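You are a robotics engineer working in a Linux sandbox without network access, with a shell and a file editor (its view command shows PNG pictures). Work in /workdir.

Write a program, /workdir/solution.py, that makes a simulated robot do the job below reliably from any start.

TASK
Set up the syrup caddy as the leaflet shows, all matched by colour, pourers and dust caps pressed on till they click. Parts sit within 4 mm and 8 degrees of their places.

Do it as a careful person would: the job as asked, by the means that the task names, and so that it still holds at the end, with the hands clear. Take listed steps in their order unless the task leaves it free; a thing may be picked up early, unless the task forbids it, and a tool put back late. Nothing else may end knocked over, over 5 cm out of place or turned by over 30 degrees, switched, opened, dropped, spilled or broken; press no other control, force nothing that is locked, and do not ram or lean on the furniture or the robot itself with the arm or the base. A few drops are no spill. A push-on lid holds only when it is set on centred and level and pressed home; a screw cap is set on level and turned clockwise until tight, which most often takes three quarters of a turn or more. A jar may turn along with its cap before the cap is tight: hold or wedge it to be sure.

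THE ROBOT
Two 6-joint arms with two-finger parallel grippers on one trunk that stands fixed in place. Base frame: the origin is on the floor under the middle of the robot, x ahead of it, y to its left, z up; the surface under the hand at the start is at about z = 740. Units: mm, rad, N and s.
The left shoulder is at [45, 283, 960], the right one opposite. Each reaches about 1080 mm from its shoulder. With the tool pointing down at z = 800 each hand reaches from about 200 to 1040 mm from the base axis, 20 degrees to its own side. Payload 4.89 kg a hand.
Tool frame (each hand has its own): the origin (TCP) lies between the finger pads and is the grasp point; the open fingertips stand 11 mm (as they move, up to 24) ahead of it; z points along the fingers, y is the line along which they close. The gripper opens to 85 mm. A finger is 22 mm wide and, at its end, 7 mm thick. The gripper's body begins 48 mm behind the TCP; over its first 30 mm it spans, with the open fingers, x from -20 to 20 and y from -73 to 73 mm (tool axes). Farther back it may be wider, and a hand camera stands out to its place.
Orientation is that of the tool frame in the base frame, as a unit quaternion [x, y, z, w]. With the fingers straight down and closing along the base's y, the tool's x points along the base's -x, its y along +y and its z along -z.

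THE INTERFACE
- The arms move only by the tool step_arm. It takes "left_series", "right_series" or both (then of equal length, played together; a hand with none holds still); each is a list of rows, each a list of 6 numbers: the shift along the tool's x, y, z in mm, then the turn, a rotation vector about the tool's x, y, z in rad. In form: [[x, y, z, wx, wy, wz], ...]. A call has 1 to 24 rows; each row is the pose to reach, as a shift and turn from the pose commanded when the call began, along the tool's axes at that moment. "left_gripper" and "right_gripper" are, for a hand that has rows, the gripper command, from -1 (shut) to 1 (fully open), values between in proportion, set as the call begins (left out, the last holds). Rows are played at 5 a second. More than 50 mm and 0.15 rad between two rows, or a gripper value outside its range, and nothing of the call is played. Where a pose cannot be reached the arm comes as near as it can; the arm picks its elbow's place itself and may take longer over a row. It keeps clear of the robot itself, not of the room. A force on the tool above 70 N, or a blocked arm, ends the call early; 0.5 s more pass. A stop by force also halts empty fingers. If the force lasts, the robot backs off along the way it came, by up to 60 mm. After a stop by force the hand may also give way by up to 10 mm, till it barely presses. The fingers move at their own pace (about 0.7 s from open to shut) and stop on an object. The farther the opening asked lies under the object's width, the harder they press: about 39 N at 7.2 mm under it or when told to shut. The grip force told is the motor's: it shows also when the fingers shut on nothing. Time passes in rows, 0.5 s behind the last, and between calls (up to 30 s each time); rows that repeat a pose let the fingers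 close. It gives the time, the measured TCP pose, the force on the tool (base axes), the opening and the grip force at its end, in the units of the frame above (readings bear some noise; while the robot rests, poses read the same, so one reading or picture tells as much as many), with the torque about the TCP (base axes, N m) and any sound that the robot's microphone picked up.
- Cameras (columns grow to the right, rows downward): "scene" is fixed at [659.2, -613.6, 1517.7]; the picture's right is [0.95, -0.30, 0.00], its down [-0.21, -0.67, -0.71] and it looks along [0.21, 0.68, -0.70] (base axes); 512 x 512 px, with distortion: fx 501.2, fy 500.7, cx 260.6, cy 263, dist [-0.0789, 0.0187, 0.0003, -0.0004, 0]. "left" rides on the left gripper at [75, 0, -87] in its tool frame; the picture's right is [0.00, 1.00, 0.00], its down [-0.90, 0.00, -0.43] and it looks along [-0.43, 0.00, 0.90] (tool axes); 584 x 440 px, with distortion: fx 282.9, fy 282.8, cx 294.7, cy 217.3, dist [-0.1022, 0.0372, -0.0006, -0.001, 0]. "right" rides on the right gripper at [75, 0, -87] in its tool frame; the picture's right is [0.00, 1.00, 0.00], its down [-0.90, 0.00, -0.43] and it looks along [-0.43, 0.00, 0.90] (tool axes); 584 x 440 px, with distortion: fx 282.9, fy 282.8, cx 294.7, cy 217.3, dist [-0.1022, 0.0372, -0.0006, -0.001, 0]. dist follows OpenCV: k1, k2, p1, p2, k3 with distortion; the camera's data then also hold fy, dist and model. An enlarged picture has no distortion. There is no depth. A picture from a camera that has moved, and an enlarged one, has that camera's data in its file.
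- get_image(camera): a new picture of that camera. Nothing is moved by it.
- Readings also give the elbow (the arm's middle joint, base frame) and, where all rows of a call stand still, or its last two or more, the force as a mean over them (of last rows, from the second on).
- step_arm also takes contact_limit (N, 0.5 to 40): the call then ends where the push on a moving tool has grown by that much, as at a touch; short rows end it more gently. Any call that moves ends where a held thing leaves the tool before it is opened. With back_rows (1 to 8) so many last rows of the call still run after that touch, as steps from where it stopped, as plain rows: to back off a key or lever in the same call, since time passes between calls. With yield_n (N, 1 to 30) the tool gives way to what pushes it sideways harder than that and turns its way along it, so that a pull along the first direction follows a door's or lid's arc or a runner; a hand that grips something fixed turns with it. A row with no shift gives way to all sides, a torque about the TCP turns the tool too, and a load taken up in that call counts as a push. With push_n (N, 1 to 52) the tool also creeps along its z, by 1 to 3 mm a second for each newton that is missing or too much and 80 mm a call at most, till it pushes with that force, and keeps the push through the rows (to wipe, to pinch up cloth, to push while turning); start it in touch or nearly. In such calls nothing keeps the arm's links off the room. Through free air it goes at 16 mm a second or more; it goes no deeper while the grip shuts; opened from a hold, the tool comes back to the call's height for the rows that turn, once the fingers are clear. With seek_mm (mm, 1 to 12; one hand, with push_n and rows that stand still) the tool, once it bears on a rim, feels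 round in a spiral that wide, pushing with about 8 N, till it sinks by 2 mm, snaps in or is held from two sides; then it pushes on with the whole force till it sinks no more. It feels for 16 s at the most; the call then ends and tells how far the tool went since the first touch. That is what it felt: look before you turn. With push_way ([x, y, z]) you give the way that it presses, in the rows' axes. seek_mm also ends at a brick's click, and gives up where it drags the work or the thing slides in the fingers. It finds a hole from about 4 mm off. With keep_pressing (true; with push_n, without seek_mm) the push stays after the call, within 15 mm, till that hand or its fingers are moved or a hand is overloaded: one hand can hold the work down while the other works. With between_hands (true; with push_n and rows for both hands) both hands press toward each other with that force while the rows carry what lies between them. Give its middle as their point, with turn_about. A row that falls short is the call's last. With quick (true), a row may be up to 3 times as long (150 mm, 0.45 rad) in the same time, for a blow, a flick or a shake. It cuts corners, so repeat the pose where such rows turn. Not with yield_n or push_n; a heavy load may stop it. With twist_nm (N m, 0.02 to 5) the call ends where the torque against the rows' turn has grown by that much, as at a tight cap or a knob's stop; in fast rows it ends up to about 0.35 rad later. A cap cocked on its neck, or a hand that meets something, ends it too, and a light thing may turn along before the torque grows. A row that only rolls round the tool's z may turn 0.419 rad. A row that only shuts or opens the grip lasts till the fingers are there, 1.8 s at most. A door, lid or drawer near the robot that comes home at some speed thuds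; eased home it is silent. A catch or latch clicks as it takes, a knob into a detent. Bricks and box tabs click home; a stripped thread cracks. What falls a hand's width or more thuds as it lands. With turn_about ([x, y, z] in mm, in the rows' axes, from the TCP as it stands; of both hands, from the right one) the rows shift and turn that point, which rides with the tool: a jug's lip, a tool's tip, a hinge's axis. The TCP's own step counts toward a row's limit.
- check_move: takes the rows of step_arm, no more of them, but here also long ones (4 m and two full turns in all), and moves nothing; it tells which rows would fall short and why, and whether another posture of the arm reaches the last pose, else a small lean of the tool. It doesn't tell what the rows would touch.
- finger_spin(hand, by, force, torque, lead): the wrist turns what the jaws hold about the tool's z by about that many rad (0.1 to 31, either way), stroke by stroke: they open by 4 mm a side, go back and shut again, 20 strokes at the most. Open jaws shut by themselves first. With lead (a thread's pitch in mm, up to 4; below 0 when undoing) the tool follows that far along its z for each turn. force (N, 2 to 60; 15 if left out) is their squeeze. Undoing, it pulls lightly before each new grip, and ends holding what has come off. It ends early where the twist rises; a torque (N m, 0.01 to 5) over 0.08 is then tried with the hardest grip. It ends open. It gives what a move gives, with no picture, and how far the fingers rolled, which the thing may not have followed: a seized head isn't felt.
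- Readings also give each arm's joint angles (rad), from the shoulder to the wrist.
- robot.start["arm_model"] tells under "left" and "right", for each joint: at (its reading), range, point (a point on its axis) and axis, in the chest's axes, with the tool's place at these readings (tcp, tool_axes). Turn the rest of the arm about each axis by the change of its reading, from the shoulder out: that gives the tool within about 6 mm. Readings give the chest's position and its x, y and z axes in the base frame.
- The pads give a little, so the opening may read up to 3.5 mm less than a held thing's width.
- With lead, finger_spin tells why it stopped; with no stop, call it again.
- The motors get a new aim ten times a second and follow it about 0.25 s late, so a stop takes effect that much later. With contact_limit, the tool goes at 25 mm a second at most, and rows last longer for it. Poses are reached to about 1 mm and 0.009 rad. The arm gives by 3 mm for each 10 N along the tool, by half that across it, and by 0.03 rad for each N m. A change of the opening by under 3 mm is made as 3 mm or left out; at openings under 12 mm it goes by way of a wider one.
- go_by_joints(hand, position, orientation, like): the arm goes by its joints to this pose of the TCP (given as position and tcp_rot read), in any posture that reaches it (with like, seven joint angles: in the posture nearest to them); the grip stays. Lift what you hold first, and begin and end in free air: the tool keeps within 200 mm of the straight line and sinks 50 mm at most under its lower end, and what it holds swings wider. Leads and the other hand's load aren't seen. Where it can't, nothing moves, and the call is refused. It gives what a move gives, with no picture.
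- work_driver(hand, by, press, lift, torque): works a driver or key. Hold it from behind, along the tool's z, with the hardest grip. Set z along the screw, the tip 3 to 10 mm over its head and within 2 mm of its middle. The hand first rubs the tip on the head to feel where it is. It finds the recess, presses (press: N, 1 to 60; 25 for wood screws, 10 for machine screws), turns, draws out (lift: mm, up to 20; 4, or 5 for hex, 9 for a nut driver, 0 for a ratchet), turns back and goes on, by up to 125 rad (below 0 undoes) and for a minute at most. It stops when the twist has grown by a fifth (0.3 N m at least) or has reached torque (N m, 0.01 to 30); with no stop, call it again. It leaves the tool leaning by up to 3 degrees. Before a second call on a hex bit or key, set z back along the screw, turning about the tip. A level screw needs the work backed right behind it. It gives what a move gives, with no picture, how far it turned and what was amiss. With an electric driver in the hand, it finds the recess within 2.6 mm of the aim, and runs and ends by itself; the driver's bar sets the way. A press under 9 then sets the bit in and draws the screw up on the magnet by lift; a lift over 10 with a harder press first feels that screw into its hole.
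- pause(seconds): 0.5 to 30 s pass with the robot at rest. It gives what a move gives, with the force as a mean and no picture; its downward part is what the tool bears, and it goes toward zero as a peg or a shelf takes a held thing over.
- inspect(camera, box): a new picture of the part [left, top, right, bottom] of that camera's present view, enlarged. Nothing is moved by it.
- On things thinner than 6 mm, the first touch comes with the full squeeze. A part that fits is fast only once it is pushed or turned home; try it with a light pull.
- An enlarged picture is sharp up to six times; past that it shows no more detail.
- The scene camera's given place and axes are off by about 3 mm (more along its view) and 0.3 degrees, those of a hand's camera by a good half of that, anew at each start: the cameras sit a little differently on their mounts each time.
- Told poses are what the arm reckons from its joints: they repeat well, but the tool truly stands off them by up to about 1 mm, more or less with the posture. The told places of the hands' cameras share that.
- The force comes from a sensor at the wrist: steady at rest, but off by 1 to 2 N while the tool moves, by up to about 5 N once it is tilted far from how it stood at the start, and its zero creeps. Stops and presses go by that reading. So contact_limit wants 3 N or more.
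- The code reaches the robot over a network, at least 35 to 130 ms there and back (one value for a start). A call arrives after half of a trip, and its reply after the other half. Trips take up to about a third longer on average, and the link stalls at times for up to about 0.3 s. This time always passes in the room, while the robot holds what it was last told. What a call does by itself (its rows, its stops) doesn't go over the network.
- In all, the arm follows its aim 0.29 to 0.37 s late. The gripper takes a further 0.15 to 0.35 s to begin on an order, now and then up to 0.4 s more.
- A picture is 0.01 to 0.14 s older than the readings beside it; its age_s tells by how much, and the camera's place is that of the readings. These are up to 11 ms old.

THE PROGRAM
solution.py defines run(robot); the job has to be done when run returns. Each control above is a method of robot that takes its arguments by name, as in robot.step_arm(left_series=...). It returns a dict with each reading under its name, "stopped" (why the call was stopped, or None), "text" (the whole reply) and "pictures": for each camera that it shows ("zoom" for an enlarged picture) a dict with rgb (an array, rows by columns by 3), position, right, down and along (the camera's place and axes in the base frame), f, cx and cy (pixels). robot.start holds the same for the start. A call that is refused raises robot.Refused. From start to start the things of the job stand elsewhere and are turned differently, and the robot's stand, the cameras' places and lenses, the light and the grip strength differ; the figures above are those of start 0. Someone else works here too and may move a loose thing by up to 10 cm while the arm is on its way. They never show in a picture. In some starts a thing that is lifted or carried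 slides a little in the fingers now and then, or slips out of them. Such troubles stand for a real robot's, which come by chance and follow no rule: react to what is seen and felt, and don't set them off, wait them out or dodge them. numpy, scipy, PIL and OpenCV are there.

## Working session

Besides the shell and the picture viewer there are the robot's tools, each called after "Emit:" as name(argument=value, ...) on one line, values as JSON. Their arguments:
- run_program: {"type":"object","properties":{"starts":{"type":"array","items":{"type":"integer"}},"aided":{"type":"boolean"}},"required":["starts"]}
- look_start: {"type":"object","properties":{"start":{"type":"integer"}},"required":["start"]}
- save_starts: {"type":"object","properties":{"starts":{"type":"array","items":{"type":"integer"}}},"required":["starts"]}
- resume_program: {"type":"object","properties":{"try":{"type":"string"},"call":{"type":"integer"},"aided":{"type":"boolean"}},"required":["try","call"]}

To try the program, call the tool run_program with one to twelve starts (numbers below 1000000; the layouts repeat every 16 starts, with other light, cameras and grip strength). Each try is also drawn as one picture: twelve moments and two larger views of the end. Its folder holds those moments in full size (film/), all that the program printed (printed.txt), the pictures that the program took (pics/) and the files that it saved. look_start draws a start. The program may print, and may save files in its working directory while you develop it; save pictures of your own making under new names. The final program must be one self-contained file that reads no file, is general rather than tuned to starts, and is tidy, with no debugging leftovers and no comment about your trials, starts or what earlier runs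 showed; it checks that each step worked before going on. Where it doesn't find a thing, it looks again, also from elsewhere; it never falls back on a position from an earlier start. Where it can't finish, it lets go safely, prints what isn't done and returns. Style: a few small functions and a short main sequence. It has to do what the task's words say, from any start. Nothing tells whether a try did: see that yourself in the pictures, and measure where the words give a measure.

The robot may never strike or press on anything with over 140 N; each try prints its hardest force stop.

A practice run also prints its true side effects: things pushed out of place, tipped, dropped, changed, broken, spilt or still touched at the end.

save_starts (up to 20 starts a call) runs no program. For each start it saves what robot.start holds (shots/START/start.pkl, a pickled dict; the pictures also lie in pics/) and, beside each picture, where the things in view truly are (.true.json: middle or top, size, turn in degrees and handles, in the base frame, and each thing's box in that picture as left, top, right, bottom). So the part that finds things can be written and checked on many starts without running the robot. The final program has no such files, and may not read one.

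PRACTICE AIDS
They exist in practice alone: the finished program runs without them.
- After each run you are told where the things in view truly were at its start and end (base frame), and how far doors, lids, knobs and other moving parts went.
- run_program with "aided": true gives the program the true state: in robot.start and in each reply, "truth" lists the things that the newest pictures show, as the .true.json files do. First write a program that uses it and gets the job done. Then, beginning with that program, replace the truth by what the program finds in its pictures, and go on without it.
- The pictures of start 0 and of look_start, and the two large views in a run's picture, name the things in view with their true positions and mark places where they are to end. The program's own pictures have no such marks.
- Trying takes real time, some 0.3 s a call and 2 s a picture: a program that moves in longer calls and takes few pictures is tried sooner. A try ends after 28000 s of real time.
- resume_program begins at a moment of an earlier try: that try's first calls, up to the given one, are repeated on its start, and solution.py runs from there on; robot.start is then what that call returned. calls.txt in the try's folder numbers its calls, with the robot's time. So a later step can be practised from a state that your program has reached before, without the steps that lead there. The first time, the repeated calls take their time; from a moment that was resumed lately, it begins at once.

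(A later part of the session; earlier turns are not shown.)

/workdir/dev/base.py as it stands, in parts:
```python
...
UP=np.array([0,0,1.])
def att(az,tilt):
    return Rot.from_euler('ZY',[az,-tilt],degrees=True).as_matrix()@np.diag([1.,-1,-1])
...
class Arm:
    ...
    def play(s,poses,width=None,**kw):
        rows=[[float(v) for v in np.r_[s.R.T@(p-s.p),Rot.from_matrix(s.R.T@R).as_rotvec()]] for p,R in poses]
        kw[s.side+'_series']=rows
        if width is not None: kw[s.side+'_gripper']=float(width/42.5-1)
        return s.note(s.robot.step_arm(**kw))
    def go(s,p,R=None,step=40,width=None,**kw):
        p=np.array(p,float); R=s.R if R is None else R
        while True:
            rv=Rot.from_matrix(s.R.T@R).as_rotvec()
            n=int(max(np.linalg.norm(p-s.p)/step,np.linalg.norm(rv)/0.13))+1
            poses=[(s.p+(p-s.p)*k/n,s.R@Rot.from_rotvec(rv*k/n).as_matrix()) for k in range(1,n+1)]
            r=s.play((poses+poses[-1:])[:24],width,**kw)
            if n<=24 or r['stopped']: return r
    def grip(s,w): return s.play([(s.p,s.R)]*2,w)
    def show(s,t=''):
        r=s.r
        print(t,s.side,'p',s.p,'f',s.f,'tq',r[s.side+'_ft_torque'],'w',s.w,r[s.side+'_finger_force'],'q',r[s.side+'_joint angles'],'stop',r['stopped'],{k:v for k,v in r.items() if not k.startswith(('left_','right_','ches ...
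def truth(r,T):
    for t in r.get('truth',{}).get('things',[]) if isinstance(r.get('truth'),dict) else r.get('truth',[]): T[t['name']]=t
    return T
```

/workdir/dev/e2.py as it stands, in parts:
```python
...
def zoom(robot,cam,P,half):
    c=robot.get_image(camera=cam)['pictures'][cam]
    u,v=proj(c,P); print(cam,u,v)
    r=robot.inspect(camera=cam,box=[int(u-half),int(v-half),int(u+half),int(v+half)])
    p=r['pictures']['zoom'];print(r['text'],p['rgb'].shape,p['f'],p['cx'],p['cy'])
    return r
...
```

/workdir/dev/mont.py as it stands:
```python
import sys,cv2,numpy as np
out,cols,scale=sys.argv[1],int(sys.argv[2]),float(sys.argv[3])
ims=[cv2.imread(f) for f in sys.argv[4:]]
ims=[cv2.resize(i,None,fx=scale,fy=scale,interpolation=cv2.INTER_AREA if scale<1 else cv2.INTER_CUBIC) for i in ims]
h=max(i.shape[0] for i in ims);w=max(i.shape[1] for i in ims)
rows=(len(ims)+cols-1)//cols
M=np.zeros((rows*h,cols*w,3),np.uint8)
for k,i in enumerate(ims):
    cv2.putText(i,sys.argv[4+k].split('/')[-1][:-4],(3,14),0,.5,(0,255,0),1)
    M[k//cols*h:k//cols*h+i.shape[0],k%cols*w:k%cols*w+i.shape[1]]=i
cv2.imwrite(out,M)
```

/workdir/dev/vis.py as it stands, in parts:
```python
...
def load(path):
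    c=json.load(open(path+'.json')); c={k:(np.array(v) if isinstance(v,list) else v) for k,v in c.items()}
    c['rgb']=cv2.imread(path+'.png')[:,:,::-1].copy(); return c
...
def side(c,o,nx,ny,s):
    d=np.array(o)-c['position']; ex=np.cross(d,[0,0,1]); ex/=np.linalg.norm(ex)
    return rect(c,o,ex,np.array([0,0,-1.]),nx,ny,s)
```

Emit:
run_program(starts=[0], aided=true)

```text
start 0: the program ran to its end; ended at 37 s after 22 calls; force stops 0; side effects: sc pourer2 is still touched; picture: runs/005_start0/film.png
truly, at the start (base frame, mm): marble syrup caddy middle [872.0, 128.0, 757.0], turned -80.0 degrees; purple syrup bottle middle [726.0, 222.0, 799.0], turned -126.0 degrees; red syrup bottle middle [960.0, 441.0, 799.0], turned -71.0 degrees; blue syrup bottle middle [955.0, 357.0, 799.0], turned -69.0 degrees; yellow syrup bottle middle [845.0, 385.0, 799.0], turned -123.0 degrees; purple pourer middle [945.0, -251.0, 776.0], turned -92.0 degrees; purple dust cap middle [862.0, -165.0, 759.0], turned -123.0 degrees; red pourer middle [948.0, -135.0, 776.0], turned -92.0 degrees; red dust cap middle [823.0, -281.0, 759.0], turned -59.0 degrees; blue pourer middle [943.0, -309.0, 776.0], turned -92.0 degrees; blue dust cap middle [747.0, -44.0, 759.0], turned -71.0 degrees; yellow pourer middle [947.0, -193.0, 776.0], turned -92.0 degrees; yellow dust cap middle [716.0, -198.0, 759.0], turned -105.0 degrees
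truly, at the end (base frame, mm): marble syrup caddy middle [872.0, 128.0, 757.0], turned -80.0 degrees; purple syrup bottle middle [726.0, 222.0, 799.0], turned -126.0 degrees; red syrup bottle middle [960.0, 441.0, 799.0], turned -71.0 degrees; blue syrup bottle middle [955.0, 357.0, 799.0], turned -69.0 degrees; yellow syrup bottle middle [845.0, 385.0, 799.0], turned -123.0 degrees; purple pourer middle [945.0, -251.0, 776.0], turned -92.0 degrees; purple dust cap middle [862.0, -165.0, 759.0], turned -123.0 degrees; red pourer middle [948.0, -135.0, 776.0], turned -92.0 degrees; red dust cap middle [823.0, -281.0, 759.0], turned -59.0 degrees; blue pourer middle [755.0, -97.0, 947.0], turned -96.0 degrees; blue dust cap middle [747.0, -44.0, 759.0], turned -71.0 degrees; yellow pourer middle [947.0, -193.0, 776.0], turned -92.0 degrees; yellow dust cap middle [716.0, -198.0, 759.0], turned -105.0 degrees; beech pourer rest middle [946.0, -222.0, 751.0], turned -92.0 degrees
 left p [600.5 329.1 879.9] f [-0.4 -1.5 -2.1] tq [0.11, -0.15, 0.32] w 85.1 0.1 q [-0.136, 0.689, 0.0, 2.47, 4.274, 1.45, -0.051] stop None {'time': 4.4, "left joints allow a turn about the tool's z of": [2.967, -2.967]}
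left 170.69497467367916 156.8407274123722
2.31 times; it has an f, cx and cy of its own (443, 584, 3) 654.0 596.4 372.6
 right p [ 639.5 -269.5  829.7] f [-0.3 -0.2  0.6] tq [0.02, 0.06, 0.14] w 85.1 0.1 q [0.044, 0.857, 0.0, 2.278, 4.25, 1.609, 0.019] stop None {'time': 9.1, "right joints allow a turn about the tool's z of": [2.967, -2.967]}
right 403.19303939313096 158.95670370722206
4.22 times; it has an f, cx and cy of its own (443, 584, 3) 1195.1 -181.6 482.0
 right p [ 938.6 -311.9  789.6] f [-0.2  0.2  0.5] tq [-0.07, 0.03, 0.05] w 44.4 0.0 q [-0.147, 1.019, 0.0, 1.318, 2.957, 1.141, 2.618] stop None {'time': 24.9, "right joints allow a turn about the tool's z of": [0.349, -5.585]}
 right p [ 938.5 -311.9  789.6] f [-0.2  0.4  0.6] tq [-0.08, 0.04, 0.04] w 29.3 38.6 q [-0.147, 1.019, 0.0, 1.318, 2.957, 1.141, 2.618] stop None {'time': 26.4, "right joints allow a turn about the tool's z of": [0.349, -5.585]}
 right p [ 938.7 -311.9  829.3] f [-0.3  0.3 -0.2] tq [-0.06, -0.02, 0.0] w 29.3 38.7 q [-0.145, 0.953, 0.0, 1.321, 2.889, 1.145, 2.606] stop None {'time': 29.1, "right joints allow a turn about the tool's z of": [0.349, -5.585]}
 right p [750.3 -99.6 961.1] f [ 0.4  0.  -0.3] tq [-0.02, 0.02, 0.07] w 29.3 38.6 q [0.206, 0.517, 0.0, 1.759, 2.998, 1.412, 2.972] stop None {'time': 31.6, "right joints allow a turn about the tool's z of": [0.0, -5.934]}
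 left p [639.8 -10.4 999.8] f [-0.2 -1.4 -1.7] tq [0.09, -0.1, 0.32] w 85.1 0.0 q [0.632, 0.586, 0.0, 1.831, 3.445, 2.133, 0.319] stop None {'time': 36.9, "left joints allow a turn about the tool's z of": [3.316, -2.618]}
{'name': 'blue pourer', 'centre': [755.0, -97.0, 947.0], 'size': [30.0, 30.0, 60.0], 'yaw': -96.0, 'tilt': 0, 'foot_top_z': [917.0, 978.0]}
left 188.67795557825778 188.55869823747963
4.28 times; it has an f, cx and cy of its own (443, 584, 3) 1211.3 761.0 351.3
```

```bash
cd /workdir/dev; python3 -c "
from vis import *
import glob
f=sorted(glob.glob('../runs/005_start0/pics/*zoom.png'));print(f)
a=side(load(f[0][:-4]),[726,222,800],480,900,6)
b=side(load(f[1][:-4]),[716,-198,760],480,900,12)
c=side(load(f[2][:-4]),[755,-97,947.5],600,900,12)
cv2.imwrite('../pics/a.png',np.hstack([a,b,c]))
for x in f: print(load(x[:-4])['position'])
"
```

```text
['../runs/005_start0/pics/004_zoom.png', '../runs/005_start0/pics/009_zoom.png', '../runs/005_start0/pics/028_zoom.png']
[489.8 327.4 852.1]
[ 530.1 -270.9  800.2]
[528.9 -11.9 971.7]
```

View /workdir/pics/a.png

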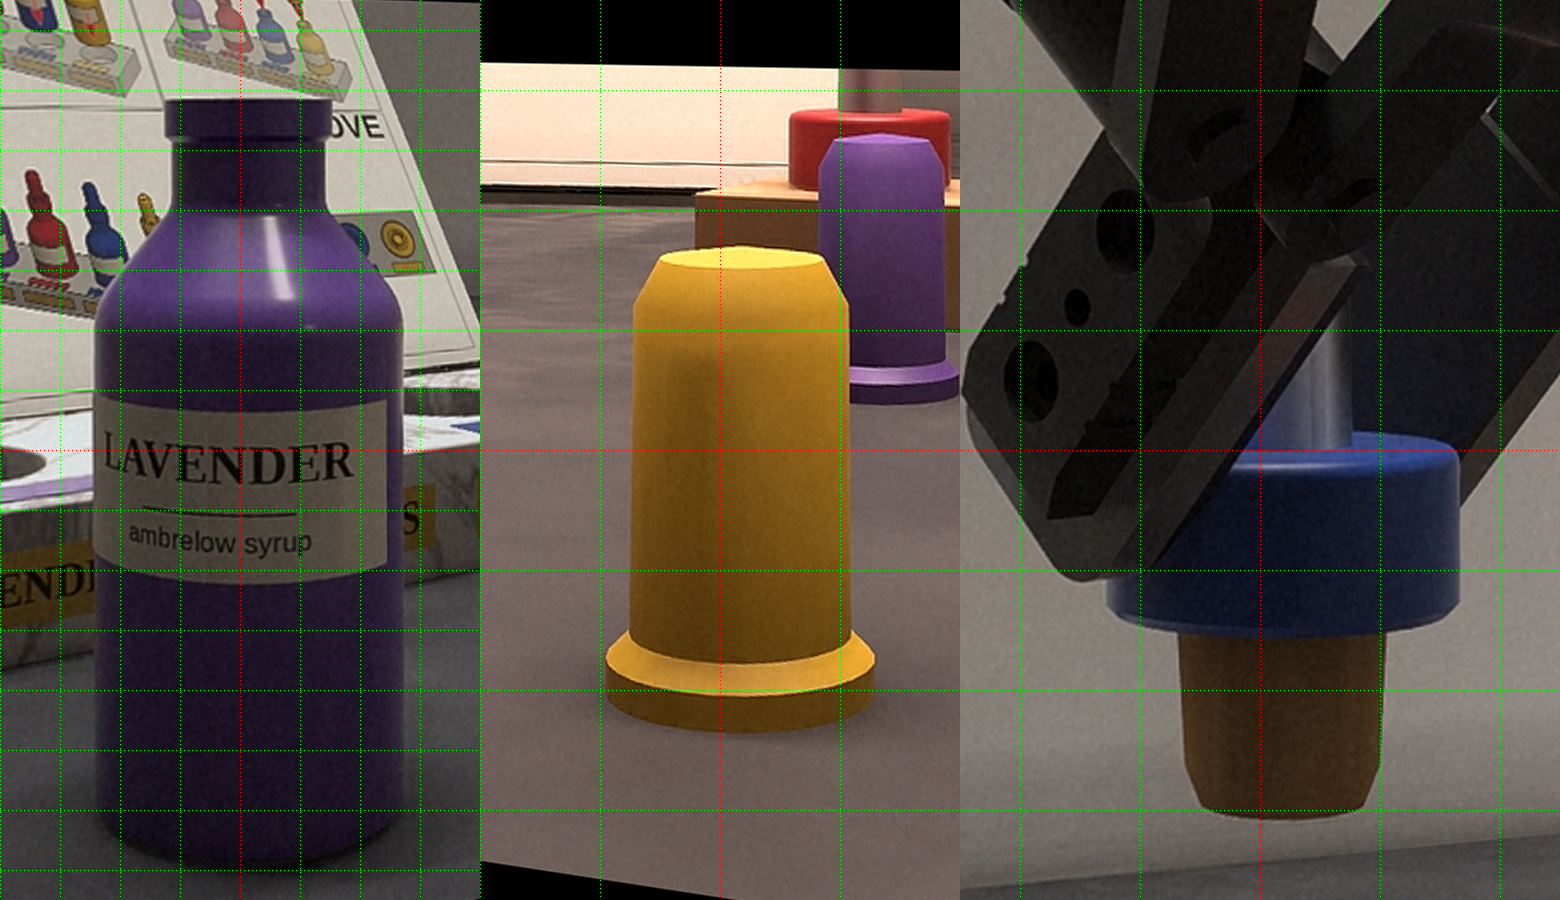

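```bash
cd /workdir/dev; cat > plan.py <<'EOF'
def proj(c,P):
    Q=(np.asarray(P,float)-c['position'])@np.array([c['right'],c['down'],c['along']]).T
    x,y=Q[...,0]/Q[...,2],Q[...,1]/Q[...,2]
    k1,k2,p1,p2,k3=c.get('dist',np.zeros(5)); r2=x*x+y*y; g=1+r2*(k1+r2*(k2+r2*k3))
    return np.stack([c['f']*(x*g+2*p1*x*y+p2*(r2+2*x*x))+c['cx'],c.get('fy',c['f'])*(y*g+p1*(r2+2*y*y)+2*p2*x*y)+c['cy']],-1)
K={'bottle':dict(w=28,open=50,corner=102,h=118,cyl=[(26,88),(14,118)]),
   'pourer':dict(w=30,open=44,corner=18,h=60,cyl=[(15,30),(5,60)]),
   'cap':dict(w=19,open=38,corner=8,h=38,cyl=[(10,38)])}
NAME={'bottle':'syrup bottle','pourer':'pourer','cap':'dust cap'}
def tip(w): return np.sqrt(57.5**2-(w/2-5.5)**2)-33
def tcp_for(kind,base,R):
    k=K[kind]; return base+k['corner']*UP-R@[-11,0,tip(k['w'])]
def hull(w):
    rows=[(11,w/2,w/2+8,tip(w)),(11,w/2,w/2+12,10),(13,w/2,w/2+17,-3),(14,w/2,w/2+26,-14),(16,w/2,w/2+33,-25),(20,w/2,w/2+38,-38),(20,0,70,-50),(20,0,73,-65),(38,0,45,-80),(42,0,45,-110),(42,0,45,-140),(45,0,45,-180),(50,0,50,-240)]
    return np.array([(x,s*y,z) for a,y0,y1,z in rows for x in(-a,a) for s in(-1,1) for y in np.linspace(y0,y1,5)])
def margins(side,p,R):
    s=1 if side=='left' else -1
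    w=p-242*R[:,2]-np.array([60,420*s,960])
    b=np.arctan2(w[1],w[0])+s*np.arcsin(134/np.hypot(w[0],w[1]))
    n=np.array([-np.sin(b),np.cos(b),0])
    a=np.cross(R[:,2],n); a/=np.linalg.norm(a)
    return 817-np.linalg.norm(w-100*a+s*134*n), np.degrees(np.arctan2(-s*a@R[:,1],a@R[:,0]))
def ease(side,kind,base,az,tilt,obs):
    R=att(az,tilt);p=tcp_for(kind,base,R)
    slack,roll=margins(side,p,R); slack=min(slack,margins(side,np.r_[p[:2],1030 if kind=='bottle' else 980],R)[0]+5)
    P=p+hull(K[kind]['open'])@R.T
    gap=np.maximum(np.linalg.norm(P[:,None,:2]-obs[:,:2],axis=2)-obs[:,2],P[:,2:]-obs[:,3]).min()
    return min(slack/30,(roll-6)/8,gap/12,1)-0.002*abs(tilt-40)-0.002*abs(roll-20)
def plan(sides,kind,src,dst,obs,turn=None):
    best=(-9,)
    for side in sides:
        azs=np.arange(-90,21,3.)*(1 if side=='left' else -1)
        for tilt in (28,34,40,46,52):
            a=np.array([ease(side,kind,src,z,tilt,obs) for z in azs]);b=np.array([ease(side,kind,dst,z,tilt,obs) for z in azs])
            S=np.minimum(a[:,None],b)+0.05*(a[:,None]+b)
            if turn is not None: S=np.minimum(S,0.8)+0.05*S-0.03*np.abs(azs-azs[:,None]-turn)-5*(S<0.4)
            i,j=np.unravel_index(S.argmax(),S.shape)
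            if S[i,j]>best[0]: best=(S[i,j],side,tilt,azs[i],azs[j],a[i],b[j])
    return best
EOF
cat > e3.py <<'EOF'
import json
LOG=[]
T={}
def base(kind,col):
    t=T[col+' '+NAME[kind]]; return np.array(t['centre'])-[0,0,K[kind]['h']/2]
def well(col):
    t=T['marble syrup caddy'];a=np.radians(t['yaw']);k=['purple','red','blue','yellow'].index(col)
    return np.array(t['centre'])*[1,1,0]+(k-1.5)*80*np.array([np.cos(a),np.sin(a),0])+6*np.array([-np.sin(a),np.cos(a),0])+[0,0,748]
def obstacles(kind,col):
    return np.array([[*base(k,c)[:2],r,base(k,c)[2]+h] for k in K for c in['purple','red','blue','yellow'] if c+' '+NAME[k] in T and (k,c)!=(kind,col) for r,h in K[k]['cyl']])
def snap(robot,A,tag,P=None,half=50):
    r=robot.get_image(camera=A.side);truth(r,T);c=r['pictures'][A.side];z=None
    if P is not None:
        u,v=proj(c,P); z=robot.inspect(camera=A.side,box=[int(u-half*1.32),int(v-half),int(u+half*1.32),int(v+half)])['pictures']['zoom']
    LOG.append(dict(tag=tag,side=A.side,p=A.p,R=A.R,w=A.w,pic=c,zoom=z,T=dict(T)))
def brief(A,t):
    r=A.r; print('  ',t,A.p,'f',A.f,'w',A.w,(r['stopped'] or '')[:150],{k:v for k,v in r.items() if not k.startswith(('left','right','chest','pictures','text','truth','stopped','arm_model'))})
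def carry(robot,H,kind,col,target,pl,press):
    print(kind,col,pl)
    _,side,tilt,a1,a2=pl[:5];A=H[side];R1=att(a1,tilt);R2=att(a2,tilt)
    O=H['left' if side=='right' else 'right'];s=1 if O.side=='left' else -1
    if np.linalg.norm(O.p-[650,380*s,1030])>20: O.go([650,380*s,1030],att(-25*s,40))
    p=tcp_for(kind,base(kind,col),R1)
    A.go(np.r_[p[:2],960],R1,width=K[kind]['open'])
    A.go(p+70*UP)
    b=base(kind,col);snap(robot,A,('hover',kind,col),b+K[kind]['h']*UP*.8)
    if np.linalg.norm(b-base(kind,col))>3: print('MOVED',b,base(kind,col))
    p=tcp_for(kind,base(kind,col),R1)
    A.go(p+30*UP);A.go(p,contact_limit=5);brief(A,'down')
    A.grip(0);brief(A,'grip')
    A.go(A.p+25*UP,step=6);brief(A,'lift')
    zt=1000 if kind=='bottle' else 975
    A.go(np.r_[A.p[:2],zt],step=25);brief(A,'up')
    q=tcp_for(kind,target(),R2)
    back=-45*np.array([np.cos(np.radians(a2)),np.sin(np.radians(a2)),0])
    if not A.r['stopped']: A.go(np.r_[q[:2],zt]+back,R2,step=25);brief(A,'over')
    snap(robot,A,('held',kind,col),A.p+A.R@[-11,0,24]+12*UP)
    t=T[col+' '+NAME[kind]];print('   in hand',base(kind,col)-(A.p-tcp_for(kind,np.zeros(3),A.R)),t['tilt'])
    if A.r['stopped'] or A.w<12:
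        for i in range(2): robot.pause(seconds=2)
        truth(robot.get_image(camera='scene'),T);print('LOST',T[col+' '+NAME[kind]]);raise StopIteration
    snap(robot,A,('target',kind,col),target()+{'bottle':26,'pourer':16,'cap':30}[kind]*UP)
    q=target()+A.p-base(kind,col) if np.abs(base(kind,col)-(A.p-tcp_for(kind,np.zeros(3),A.R))).max()>2 else tcp_for(kind,target(),R2)
    A.go(np.r_[q[:2],zt],R2);A.go(q+38*UP,R2)
    A.go(q-1.5*UP,R2,step=4,contact_limit=5);brief(A,'set');print('    above',A.p-q)
    if press:
        for k in range(8):
            d=A.R@np.diag([.15,.15,.3])@A.R.T@UP
            A.play([(A.p-d*6*(k+1),A.R)]*3) if k==0 else A.play([(A.p-d*6,A.R)]*3)
            brief(A,'push')
            if 'click' in A.r['text'] or A.f[2]>50: print([l for l in A.r['text'].split('\n') if 'click' in l]);break
        A.go(A.p+d*max(A.f[2],0));brief(A,'relax')
    A.grip(K[kind]['open']);A.go(A.p+20*UP,step=10);A.go(np.r_[A.p[:2],975])
    snap(robot,A,('after',kind,col));print('   ',T[col+' '+NAME[kind]],target())
def run(robot):
    truth(robot.start,T)
    H={s:Arm(robot,s,robot.start) for s in('left','right')}
    try:
        for s,A in zip((1,-1),H.values()):
            A.go([650,380*s,1030],att(-25*s,40));snap(robot,A,('home',))
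            A.go([700,200*s,1030],att(-15*s,40));snap(robot,A,('survey',))
            A.go([650,380*s,1030],att(-25*s,40))
        truth(robot.get_image(camera='scene'),T)
        for col in['purple','red','blue','yellow']:
            turn=T['marble syrup caddy']['yaw']-T[col+' syrup bottle']['yaw'];print('turn',turn)
            carry(robot,H,'bottle',col,lambda:well(col),plan(['left'],'bottle',base('bottle',col),well(col),obstacles('bottle',col),turn),False)
        for kind,order in(('pourer',['blue','purple','yellow','red']),('cap',['purple','red','blue','yellow'])):
            for col in order:
                tg=(lambda:base('bottle',col)+102*UP) if kind=='pourer' else (lambda:base('pourer',col)+30*UP)
                obs=obstacles(kind,col);pl=plan(H,kind,base(kind,col),tg(),obs)
                if pl[0]<0.45:
                    G=np.array([(x,y,740.) for x in range(720,861,20) for y in range(-200,101,20)])
                    ob=np.vstack([obs,[[*well(c)[:2],60,0] for c in['purple','red','blue','yellow']]])
                    spot=G[(np.minimum((np.linalg.norm(G[:,None,:2]-ob[:,:2],axis=2)-ob[:,2]).min(1),70)-0.03*np.abs(G[:,1])).argmax()]
                    carry(robot,H,kind,col,lambda:spot,plan(['right'],kind,base(kind,col),spot,obs),False)
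                    pl=plan(['left'],kind,base(kind,col),tg(),obs)
                carry(robot,H,kind,col,tg,pl,True)
    except StopIteration: pass
    finally: pickle.dump(LOG,open('log.pkl','wb'))
EOF
cat base.py plan.py e3.py > ../solution.py; python3 -c "
exec(open('../solution.py').read())
print(margins('left',np.array([700,350,1050.]),att(-25,42)),margins('right',np.array([700,-300,1050.]),att(25,42)))"
```

```text
(np.float64(370.55029326006445), np.float64(32.47853391562965)) (np.float64(367.6231111339333), np.float64(27.23618987095059))
```

Emit:
run_program(starts=[0], aided=true)

```text
start 0: the program ran to its end; ended at 111 s after 88 calls; force stops 0; side effects: sc bottle3 is still touched; picture: runs/006_start0/film.png
truly, at the start (base frame, mm): marble syrup caddy middle [872.0, 128.0, 757.0], turned -80.0 degrees; purple syrup bottle middle [726.0, 222.0, 799.0], turned -126.0 degrees; red syrup bottle middle [960.0, 441.0, 799.0], turned -71.0 degrees; blue syrup bottle middle [955.0, 357.0, 799.0], turned -69.0 degrees; yellow syrup bottle middle [845.0, 385.0, 799.0], turned -123.0 degrees; purple pourer middle [945.0, -251.0, 776.0], turned -92.0 degrees; purple dust cap middle [862.0, -165.0, 759.0], turned -123.0 degrees; red pourer middle [948.0, -135.0, 776.0], turned -92.0 degrees; red dust cap middle [823.0, -281.0, 759.0], turned -59.0 degrees; blue pourer middle [943.0, -309.0, 776.0], turned -92.0 degrees; blue dust cap middle [747.0, -44.0, 759.0], turned -71.0 degrees; yellow pourer middle [947.0, -193.0, 776.0], turned -92.0 degrees; yellow dust cap middle [716.0, -198.0, 759.0], turned -105.0 degrees
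truly, at the end (base frame, mm): marble syrup caddy middle [872.0, 128.0, 757.0], turned -80.0 degrees; purple syrup bottle middle [856.0, 247.0, 809.0], turned -84.0 degrees; red syrup bottle middle [871.0, 168.0, 809.0], turned -77.0 degrees; blue syrup bottle middle [884.0, 89.0, 809.0], turned -75.0 degrees; yellow syrup bottle middle [851.0, 371.0, 908.0], turned -123.0 degrees; purple pourer middle [945.0, -251.0, 776.0], turned -92.0 degrees; purple dust cap middle [862.0, -165.0, 759.0], turned -123.0 degrees; red pourer middle [948.0, -135.0, 776.0], turned -92.0 degrees; red dust cap middle [823.0, -281.0, 759.0], turned -59.0 degrees; blue pourer middle [943.0, -309.0, 776.0], turned -92.0 degrees; blue dust cap middle [747.0, -44.0, 759.0], turned -71.0 degrees; yellow pourer middle [947.0, -193.0, 776.0], turned -92.0 degrees; yellow dust cap middle [716.0, -198.0, 759.0], turned -105.0 degrees; leaflet middle [1168.0, 143.0, 873.0], turned -77.0 degrees; beech pourer rest middle [946.0, -222.0, 751.0], turned -92.0 degrees
 (np.float64(0.8245779863118609), 'left', 40, np.float64(-18.0), np.float64(-30.0), np.float64(0.9966280961214429), np.float64(0.9921222108868045))
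   down [948.7 359.5 867.6] f [-0.3 -1.3 -0.6] w 49.5  {'time': 74.5, 'hardest press of base, trunk or arm so far': '52 N', 'stops so far': 2}
   grip [948.7 359.6 867.7] f [-0.4 -1.3 -0.8] w 27.5  {'time': 76.2, 'hardest press of base, trunk or arm so far': '52 N', 'stops so far': 2}
   lift [948.3 359.7 892.6] f [-0.2 -1.  -2.7] w 27.5  {'time': 78.1, 'hardest press of base, trunk or arm so far': '52 N', 'stops so far': 2}
   up [948.2 359.7 999.8] f [ 0.  -1.3 -2.9] w 27.5  {'time': 80.0, 'hardest press of base, trunk or arm so far': '52 N', 'stops so far': 2}
   over [839.7 115.3 999.5] f [ 0.1 -0.9 -2.7] w 27.5  {'time': 83.1, 'hardest press of base, trunk or arm so far': '52 N', 'stops so far': 2}
   in hand [ 1.26  0.15 -0.15] 0
   set [879.   92.7 899.2] f [-0.8 -1.  -2.2] w 27.5 stopped in row 6 (left hand): the force on the tool changed by as much as was asked; the commanded pose now lies on the row's line, as far along as th {'time': 87.8, 'hardest press of base, trunk or arm so far': '52 N', 'stops so far': 2}
    above [ 0.13 -0.41 23.85]
    {'name': 'blue syrup bottle', 'centre': [884.0, 89.0, 809.0], 'size': [52.0, 52.0, 118.0], 'yaw': -75.0, 'tilt': 0, 'foot_top_z': [750.0, 868.0]} [884.85  89.65 748.  ]
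turn 43.0
bottle yellow (np.float64(0.8169958965031687), 'left', 40, np.float64(-75.0), np.float64(-33.0), np.float64(0.8480796057791065), np.float64(0.9886868799062543))
   down [843.3 392.  867.7] f [-1.4 -0.5 -0.4] w 49.5  {'time': 99.4, 'hardest press of base, trunk or arm so far': '52 N', 'stops so far': 2}
   grip [843.3 392.  867.7] f [-1.6 -0.4 -0.4] w 27.5  {'time': 101.1, 'hardest press of base, trunk or arm so far': '52 N', 'stops so far': 2}
   lift [843.5 391.5 891.6] f [-1.3 -0.4 -2.8] w 27.5  {'time': 103.0, 'hardest press of base, trunk or arm so far': '52 N', 'stops so far': 2}
   up [848.9 378.8 976.1] f [-1.8 -0.1 -2.8] w 27.5 stopped in row 6 (left hand): the arm was blocked (forearm on something outside); the commanded pose is now the measured one {'time': 105.5, 'the left forearm leant on something, up to 30 N': '', 'hardest press of base, trunk or arm so far': '52 N', 'stops so far': 3}
   in hand [ 0.31 -0.07  0.24] 0
LOST {'name': 'yellow syrup bottle', 'centre': [851.0, 371.0, 908.0], 'size': [52.0, 52.0, 118.0], 'yaw': -123.0, 'tilt': 0, 'foot_top_z': [849.0, 967.0]}
```

```bash
cd /workdir; cut -c1-300 runs/006_start0/printed.txt | head -32; ls runs/006_start0
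```

```text
turn 46.0
bottle purple (np.float64(0.820179738264008), 'left', 40, np.float64(-63.0), np.float64(-18.0), np.float64(0.9086814122626338), np.float64(0.9895856480878993))
   down [723.  228.6 866.9] f [-1.3 -0.7 -0.9] w 50.4  {'time': 26.1, 'hardest press of base, trunk or arm so far': '52 N', 'stops so far': 2}
   grip [722.9 228.7 866.9] f [-1.4 -0.8 -0.7] w 27.9  {'time': 27.8, 'hardest press of base, trunk or arm so far': '52 N', 'stops so far': 2}
   lift [722.6 228.4 892.2] f [-1.2 -0.6 -3. ] w 27.9  {'time': 29.6, 'hardest press of base, trunk or arm so far': '52 N', 'stops so far': 2}
   up [ 722.8  229.  1000. ] f [-0.9 -0.7 -3.1] w 27.9  {'time': 31.5, 'hardest press of base, trunk or arm so far': '52 N', 'stops so far': 2}
   over [807.3 262.8 999.8] f [-0.3 -1.2 -2.7] w 27.9  {'time': 33.8, 'hardest press of base, trunk or arm so far': '52 N', 'stops so far': 2}
   in hand [0.99 0.28 0.52] 0
   set [850.6 249.3 899.1] f [-0.6 -1.4 -2.4] w 27.9 stopped in row 6 (left hand): the force on the tool changed by as much as was asked; the commanded pose now lies on the row's line, as far along as th {'time': 38.5, 'hardest press of base, trunk or arm so far': '52 N', 'stops so far': 2}
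    above [ 0.11 -0.06 23.75]
    {'name': 'purple syrup bottle', 'centre': [856.0, 247.0, 809.0], 'size': [52.0, 52.0, 118.0], 'yaw': -84.0, 'tilt': 0, 'foot_top_z': [750.0, 868.0]} [857.07 247.22 748.  ]
turn -9.0
bottle red (np.float64(0.8539156852153249), 'left', 40, np.float64(-21.0), np.float64(-30.0), np.float64(0.9794653981569015), np.float64(0.997500724835036))
   down [953.2 443.3 866.7] f [ 0.  -1.3 -0.7] w 49.9  {'time': 49.7, 'hardest press of base, trunk or arm so far': '52 N', 'stops so far': 2}
   grip [953.2 443.4 866.7] f [-0.2 -1.2 -0.7] w 27.5  {'time': 51.4, 'hardest press of base, trunk or arm so far': '52 N', 'stops so far': 2}
   lift [953.7 443.1 891.5] f [ 0.  -1.1 -2.8] w 27.5  {'time': 53.3, 'hardest press of base, trunk or arm so far': '52 N', 'stops so far': 2}
   up [ 953.5  443.4 1000.1] f [-0.2 -1.5 -3.1] w 27.5  {'time': 55.1, 'hardest press of base, trunk or arm so far': '52 N', 'stops so far': 2}
   over [826.4 194.1 998.8] f [-0.3 -0.8 -2.5] w 27.5  {'time': 58.4, 'hardest press of base, trunk or arm so far': '52 N', 'stops so far': 2}
   in hand [1.5  0.25 0.54] 1
   set [865.  171.4 898.6] f [-0.2 -1.3 -1.5] w 27.5 stopped in row 6 (left hand): the force on the tool changed by as much as was asked; the commanded pose now lies on the row's line, as far along as th {'time': 63.2, 'hardest press of base, trunk or arm so far': '52 N', 'stops so far': 2}
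    above [ 0.03 -0.49 23.25]
    {'name': 'red syrup bottle', 'centre': [871.0, 168.0, 809.0], 'size': [52.0, 52.0, 118.0], 'yaw': -77.0, 'tilt': 0, 'foot_top_z': [750.0, 868.0]} [870.96 168.43 748.  ]
turn -11.0
bottle blue (np.float64(0.8245779863118609), 'left', 40, np.float64(-18.0), np.float64(-30.0), np.float64(0.9966280961214429), np.float64(0.9921222108868045))
   down [948.7 359.5 867.6] f [-0.3 -1.3 -0.6] w 49.5  {'time': 74.5, 'hardest press of base, trunk or arm so far': '52 N', 'stops so far': 2}
   grip [948.7 359.6 867.7] f [-0.4 -1.3 -0.8] w 27.5  {'time': 76.2, 'hardest press of base, trunk or arm so far': '52 N', 'stops so far': 2}
   lift [948.3 359.7 892.6] f [-0.2 -1.  -2.7] w 27.5  {'time': 78.1, 'hardest press of base, trunk or arm so far': '52 N', 'stops so far': 2}
   up [948.2 359.7 999.8] f [ 0.  -1.3 -2.9] w 27.5  {'time': 80.0, 'hardest press of base, trunk or arm so far': '52 N', 'stops so far': 2}
   over [839.7 115.3 999.5] f [ 0.1 -0.9 -2.7] w 27.5  {'time': 83.1, 'hardest press of base, trunk or arm so far': '52 N', 'stops so far': 2}
   in hand [ 1.26  0.15 -0.15] 0
   set [879.   92.7 899.2] f [-0.8 -1.  -2.2] w 27.5 stopped in row 6 (left hand): the force on the tool changed by as much as was asked; the commanded pose now lies on the row's line, as far along as th {'time': 87.8, 'hardest press of base, trunk or arm so far': '52 N', 'stops so far': 2}
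    above [ 0.13 -0.41 23.85]
calls.txt
film
film.png
log.pkl
pics
printed.txt
solution.py
```

View /workdir/runs/006_start0/film.png

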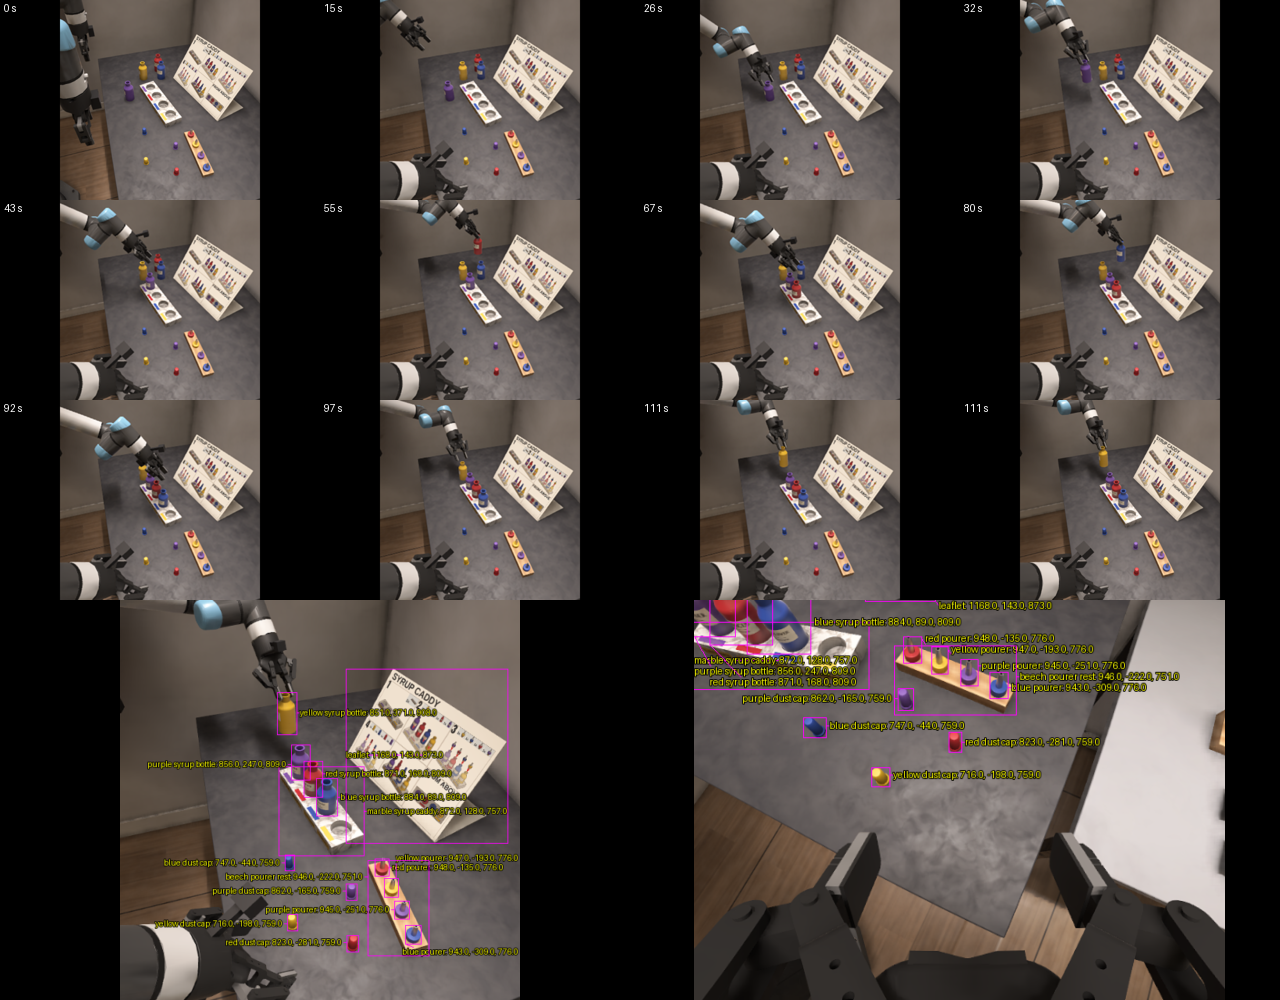

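```bash
cd /workdir/dev; cat > e4.py <<'EOF'
def run(robot):
    H={s:Arm(robot,s,robot.start) for s in('left','right')}
    for s,A in zip((1,-1),H.values()):
        for p,R in [([650,380*s,1030],att(-25*s,40)),([700,200*s,1030],att(-15*s,40)),([650,380*s,1030],att(-25*s,40))]:
            A.go(p,R);A.show();print(A.r[A.side+'_elbow'])
    A=H['left']
    A.go([600,200,1100],att(-15,40));A.go([500,300,1200],att(-15,80));A.show();robot.get_image(camera='left')
    A=H['right']
    A.go([500,-200,1250],att(60,90));A.show();robot.get_image(camera='right')
    A.go([500,-200,1350],att(70,120));A.show();robot.get_image(camera='right')
EOF
cat base.py e4.py > ../solution.py
```

```text
(no output)
```

Emit:
run_program(starts=[0])

```text
start 0: the program ran to its end; ended at 27 s after 13 calls; force stops 0; side effects: none; picture: runs/007_start0/film.png
truly, at the start (base frame, mm): marble syrup caddy middle [872.0, 128.0, 757.0], turned -80.0 degrees; purple syrup bottle middle [726.0, 222.0, 799.0], turned -126.0 degrees; red syrup bottle middle [960.0, 441.0, 799.0], turned -71.0 degrees; blue syrup bottle middle [955.0, 357.0, 799.0], turned -69.0 degrees; yellow syrup bottle middle [845.0, 385.0, 799.0], turned -123.0 degrees; purple pourer middle [945.0, -251.0, 776.0], turned -92.0 degrees; purple dust cap middle [862.0, -165.0, 759.0], turned -123.0 degrees; red pourer middle [948.0, -135.0, 776.0], turned -92.0 degrees; red dust cap middle [823.0, -281.0, 759.0], turned -59.0 degrees; blue pourer middle [943.0, -309.0, 776.0], turned -92.0 degrees; blue dust cap middle [747.0, -44.0, 759.0], turned -71.0 degrees; yellow pourer middle [947.0, -193.0, 776.0], turned -92.0 degrees; yellow dust cap middle [716.0, -198.0, 759.0], turned -105.0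 degrees
truly, at the end (base frame, mm): marble syrup caddy middle [872.0, 128.0, 757.0], turned -80.0 degrees; purple syrup bottle middle [726.0, 222.0, 799.0], turned -126.0 degrees; red syrup bottle middle [960.0, 441.0, 799.0], turned -71.0 degrees; blue syrup bottle middle [955.0, 357.0, 799.0], turned -69.0 degrees; yellow syrup bottle middle [845.0, 385.0, 799.0], turned -123.0 degrees; purple pourer middle [945.0, -251.0, 776.0], turned -92.0 degrees; purple dust cap middle [862.0, -165.0, 759.0], turned -123.0 degrees; red pourer middle [948.0, -135.0, 776.0], turned -92.0 degrees; red dust cap middle [823.0, -281.0, 759.0], turned -59.0 degrees; blue pourer middle [943.0, -309.0, 776.0], turned -92.0 degrees; blue dust cap middle [747.0, -44.0, 759.0], turned -71.0 degrees; yellow pourer middle [947.0, -193.0, 776.0], turned -92.0 degrees; yellow dust cap middle [716.0, -198.0, 759.0], turned -105.0 degrees
 651.7  356.2 1027.5] f [-0.4 -1.  -0.8] tq [0.07, -0.05, 0.15] w 85.1 0.1 q [-0.305, 0.056, 0.0, 2.129, 2.749, 1.122, 2.543] stop stopped in row 6 (left hand): the arm was blocked (forearm on something outside); the commanded pose is now the measured one {'time': 9.9, "left joints allow a turn about the tool's z of": [5.585, -0.524], 'the left forearm leant on something, up to 41 N': '', 'hardest press of base, trunk or arm so far': '52 N', 'stops so far': 2}
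[85.0, 421.2, 1384.1]
 right p [ 650.3 -379.1 1029.7] f [0.  0.7 0.2] tq [-0.11, 0.03, -0.01] w 85.1 0.0 q [-0.358, 0.045, 0.0, 2.121, 2.697, 1.094, 2.478] stop None {'time': 15.2, "right joints allow a turn about the tool's z of": [0.524, -5.411], 'hardest press of base, trunk or arm so far': '52 N', 'stops so far': 2}
[80.0, -420.1, 1385.0]
 right p [ 700.  -200.  1030.3] f [0.1 0.  0.1] tq [-0.03, 0.01, 0.05] w 85.1 0.2 q [0.094, 0.246, 0.0, 1.923, 2.862, 1.468, 3.012] stop None {'time': 17.1, "right joints allow a turn about the tool's z of": [0.0, -5.934], 'hardest press of base, trunk or arm so far': '52 N', 'stops so far': 2}
[162.1, -403.0, 1372.1]
 right p [ 650.4 -380.8 1029. ] f [0.2 0.7 0. ] tq [-0.1, 0.03, 0.01] w 85.1 0.0 q [-0.365, 0.047, 0.0, 2.126, 2.705, 1.084, 2.478] stop None {'time': 19.0, "right joints allow a turn about the tool's z of": [0.524, -5.411], 'hardest press of base, trunk or arm so far': '52 N', 'stops so far': 2}
[80.8, -421.0, 1385.0]
 left p [ 499.4  300.5 1199.8] f [-1.1 -1.8 -3.3] tq [-0.05, -0.35, 0.42] w 85.1 0.1 q [-0.393, -0.464, 0.0, 2.559, 3.447, 0.93, 3.004] stop None {'time': 22.9, "left joints allow a turn about the tool's z of": [5.934, 0.0], 'hardest press of base, trunk or arm so far': '52 N', 'stops so far': 2}
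 right p [ 500.4 -199.4 1250.3] f [-2.1  3.   1. ] tq [-0.18, 0.13, -0.31] w 85.1 0.0 q [-0.4, -0.086, 0.0, 2.283, 3.667, 0.12, 3.044] stop None {'time': 25.7, "right joints allow a turn about the tool's z of": [0.0, -6.109], 'hardest press of base, trunk or arm so far': '52 N', 'stops so far': 2}
 right p [ 500.2 -199.4 1251.4] f [-2.2  2.6  0.8] tq [-0.17, 0.12, -0.3] w 85.1 0.1 q [-0.4, -0.086, 0.0, 2.279, 3.672, 0.119, 3.051] stop None {'time': 26.6, 'right hand out of reach, approached as far as the arm can': 'row 1 (row 1: joint 6 at its end (1 is at the shoulder); short by 19.0 mm and 0.122 rad)', "right joints allow a turn about the tool's z of": [0.0, -6.109], 'hardest press of base, trunk or arm so far': '52 N', 'stops so far': 2}
```

```bash
cd /workdir; cut -c1-420 runs/007_start0/printed.txt | head -5; P=runs/007_start0; ls $P/pics $P/film | tr '\n' ' '; python3 dev/mont.py pics/a.png 3 1 $(ls $P/pics/0[01]*[lr][ei][fg]*.png | tail -3) $P/film/02* $P/film/04* $P/film/11*
```

```text
 left p [ 627.8  318.9 1037.7] f [-0.5 -0.2 -1.1] tq [-0.06, -0.09, 0.07] w 85.1 0.1 q [-0.279, 0.035, 0.0, 1.981, 2.267, 1.051, 1.625] stop stopped in row 18 (left hand): the arm was blocked; the commanded pose is now the measured one {'time': 4.8, "left joints allow a turn about the tool's z of": [4.538, -1.396], 'the left forearm leant on something, up to 61 N': '', 'hardest press of base, trunk or arm so far': '5
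[76.0, 417.0, 1385.0]
 left p [ 700.1  199.3 1030. ] f [-0.2 -0.7 -1.2] tq [0.04, -0.06, 0.14] w 85.1 0.1 q [0.093, 0.246, 0.0, 1.925, 2.864, 1.463, 3.007] stop None {'time': 7.3, "left joints allow a turn about the tool's z of": [5.934, 0.0], 'hardest press of base, trunk or arm so far': '52 N', 'stops so far': 1}
[162.1, 403.0, 1371.8]
 left p [ 651.7  356.2 1027.5] f [-0.4 -1.  -0.8] tq [0.07, -0.05, 0.15] w 85.1 0.1 q [-0.305, 0.056, 0.0, 2.129, 2.749, 1.122, 2.543] stop stopped in row 6 (left hand): the arm was blocked (forearm on something outside); the commanded pose is now the measured one {'time': 9.9, "left joints allow a turn about the tool's z of": [5.585, -0.524], 'the left forearm leant on something, up to 41 N': '', 'hardest press of b
runs/007_start0/film: 00_0s.png 01_0s.png 02_7s.png 03_7s.png 04_15s.png 05_15s.png 06_21s.png 07_21s.png 08_27s.png 09_27s.png 10_27s.png 11_27s.png  runs/007_start0/pics: 000_left.json 000_left.png 000_right.json 000_right.png 000_scene.json 000_scene.png 012_left.json 012_left.png 014_right.json 014_right.png 017_right.json 017_right.png 
```

View /workdir/pics/a.png

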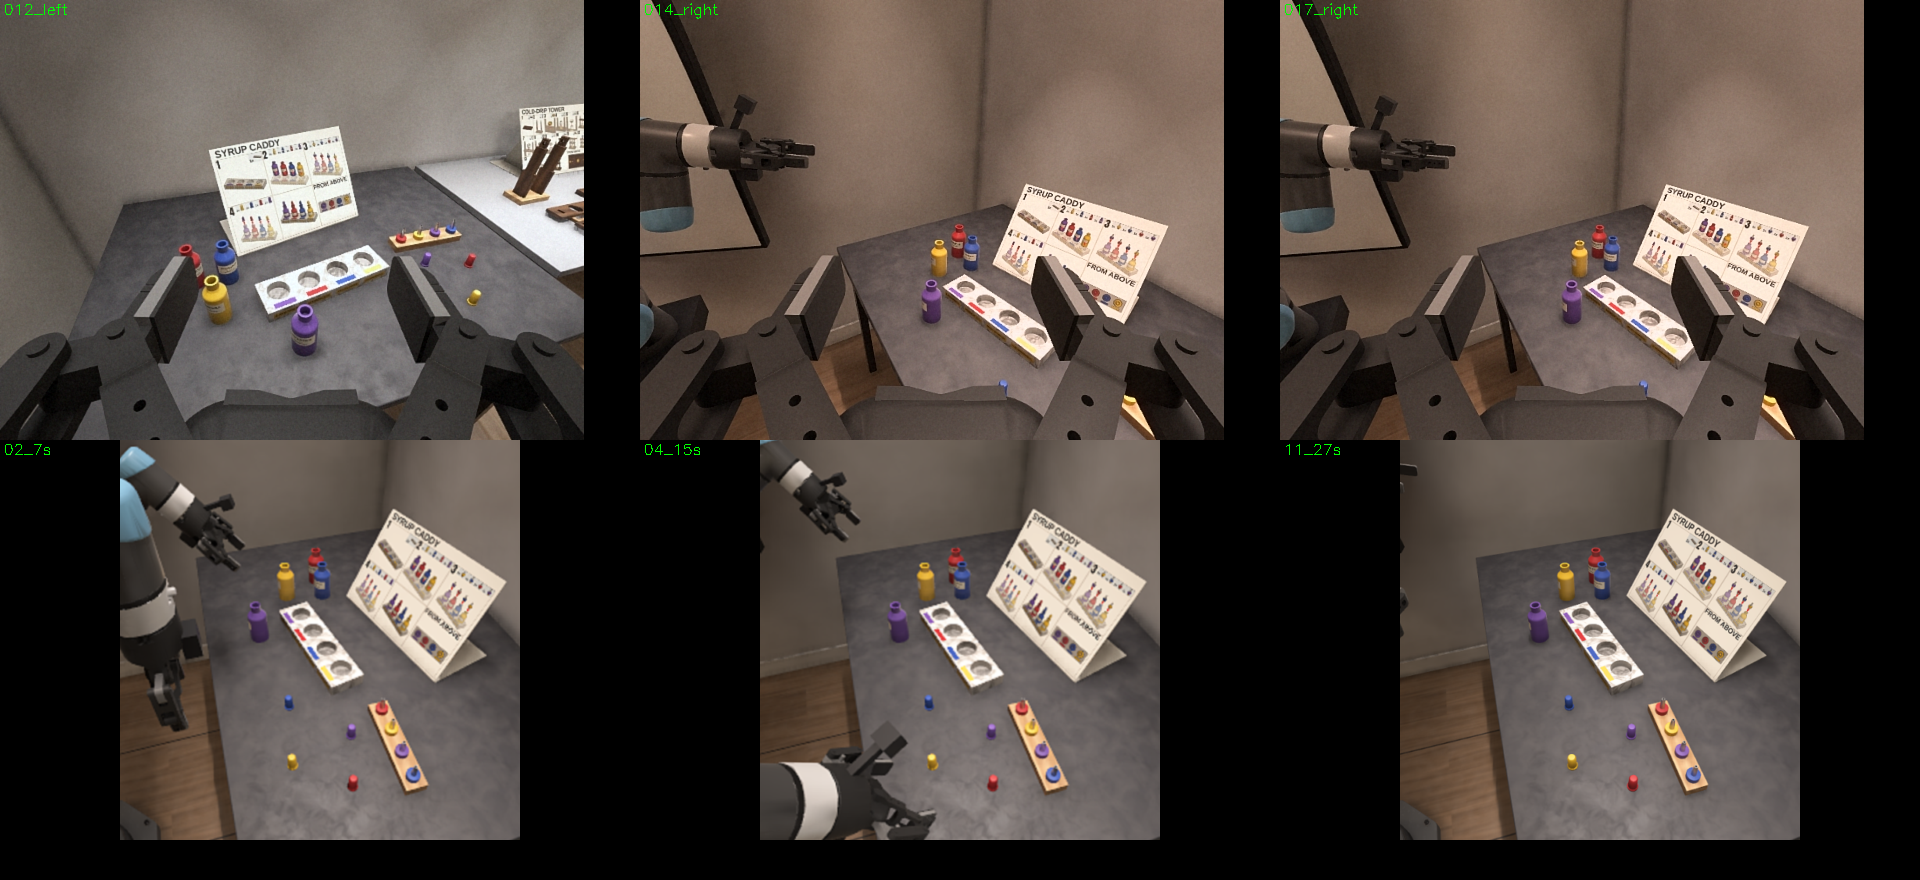

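```bash
cd /workdir/dev; cat > e4.py <<'EOF'
def run(robot):
    H={s:Arm(robot,s,robot.start) for s in('left','right')}
    L=H['left'];L.go([600,100,1000]);L.go([700,100,900],step=30);L.show()
    A=H['right']
    A.go([560,-300,1150],att(75,40));A.go([400,-150,1330],att(100,90));A.show();robot.get_image(camera='right')
    A.go([600,-150,1330],att(115,90));A.show();robot.get_image(camera='right')
    A.go([400,-150,1400],att(100,115));A.show();robot.get_image(camera='right')
EOF
cat base.py e4.py > ../solution.py
```

```text
(no output)
```

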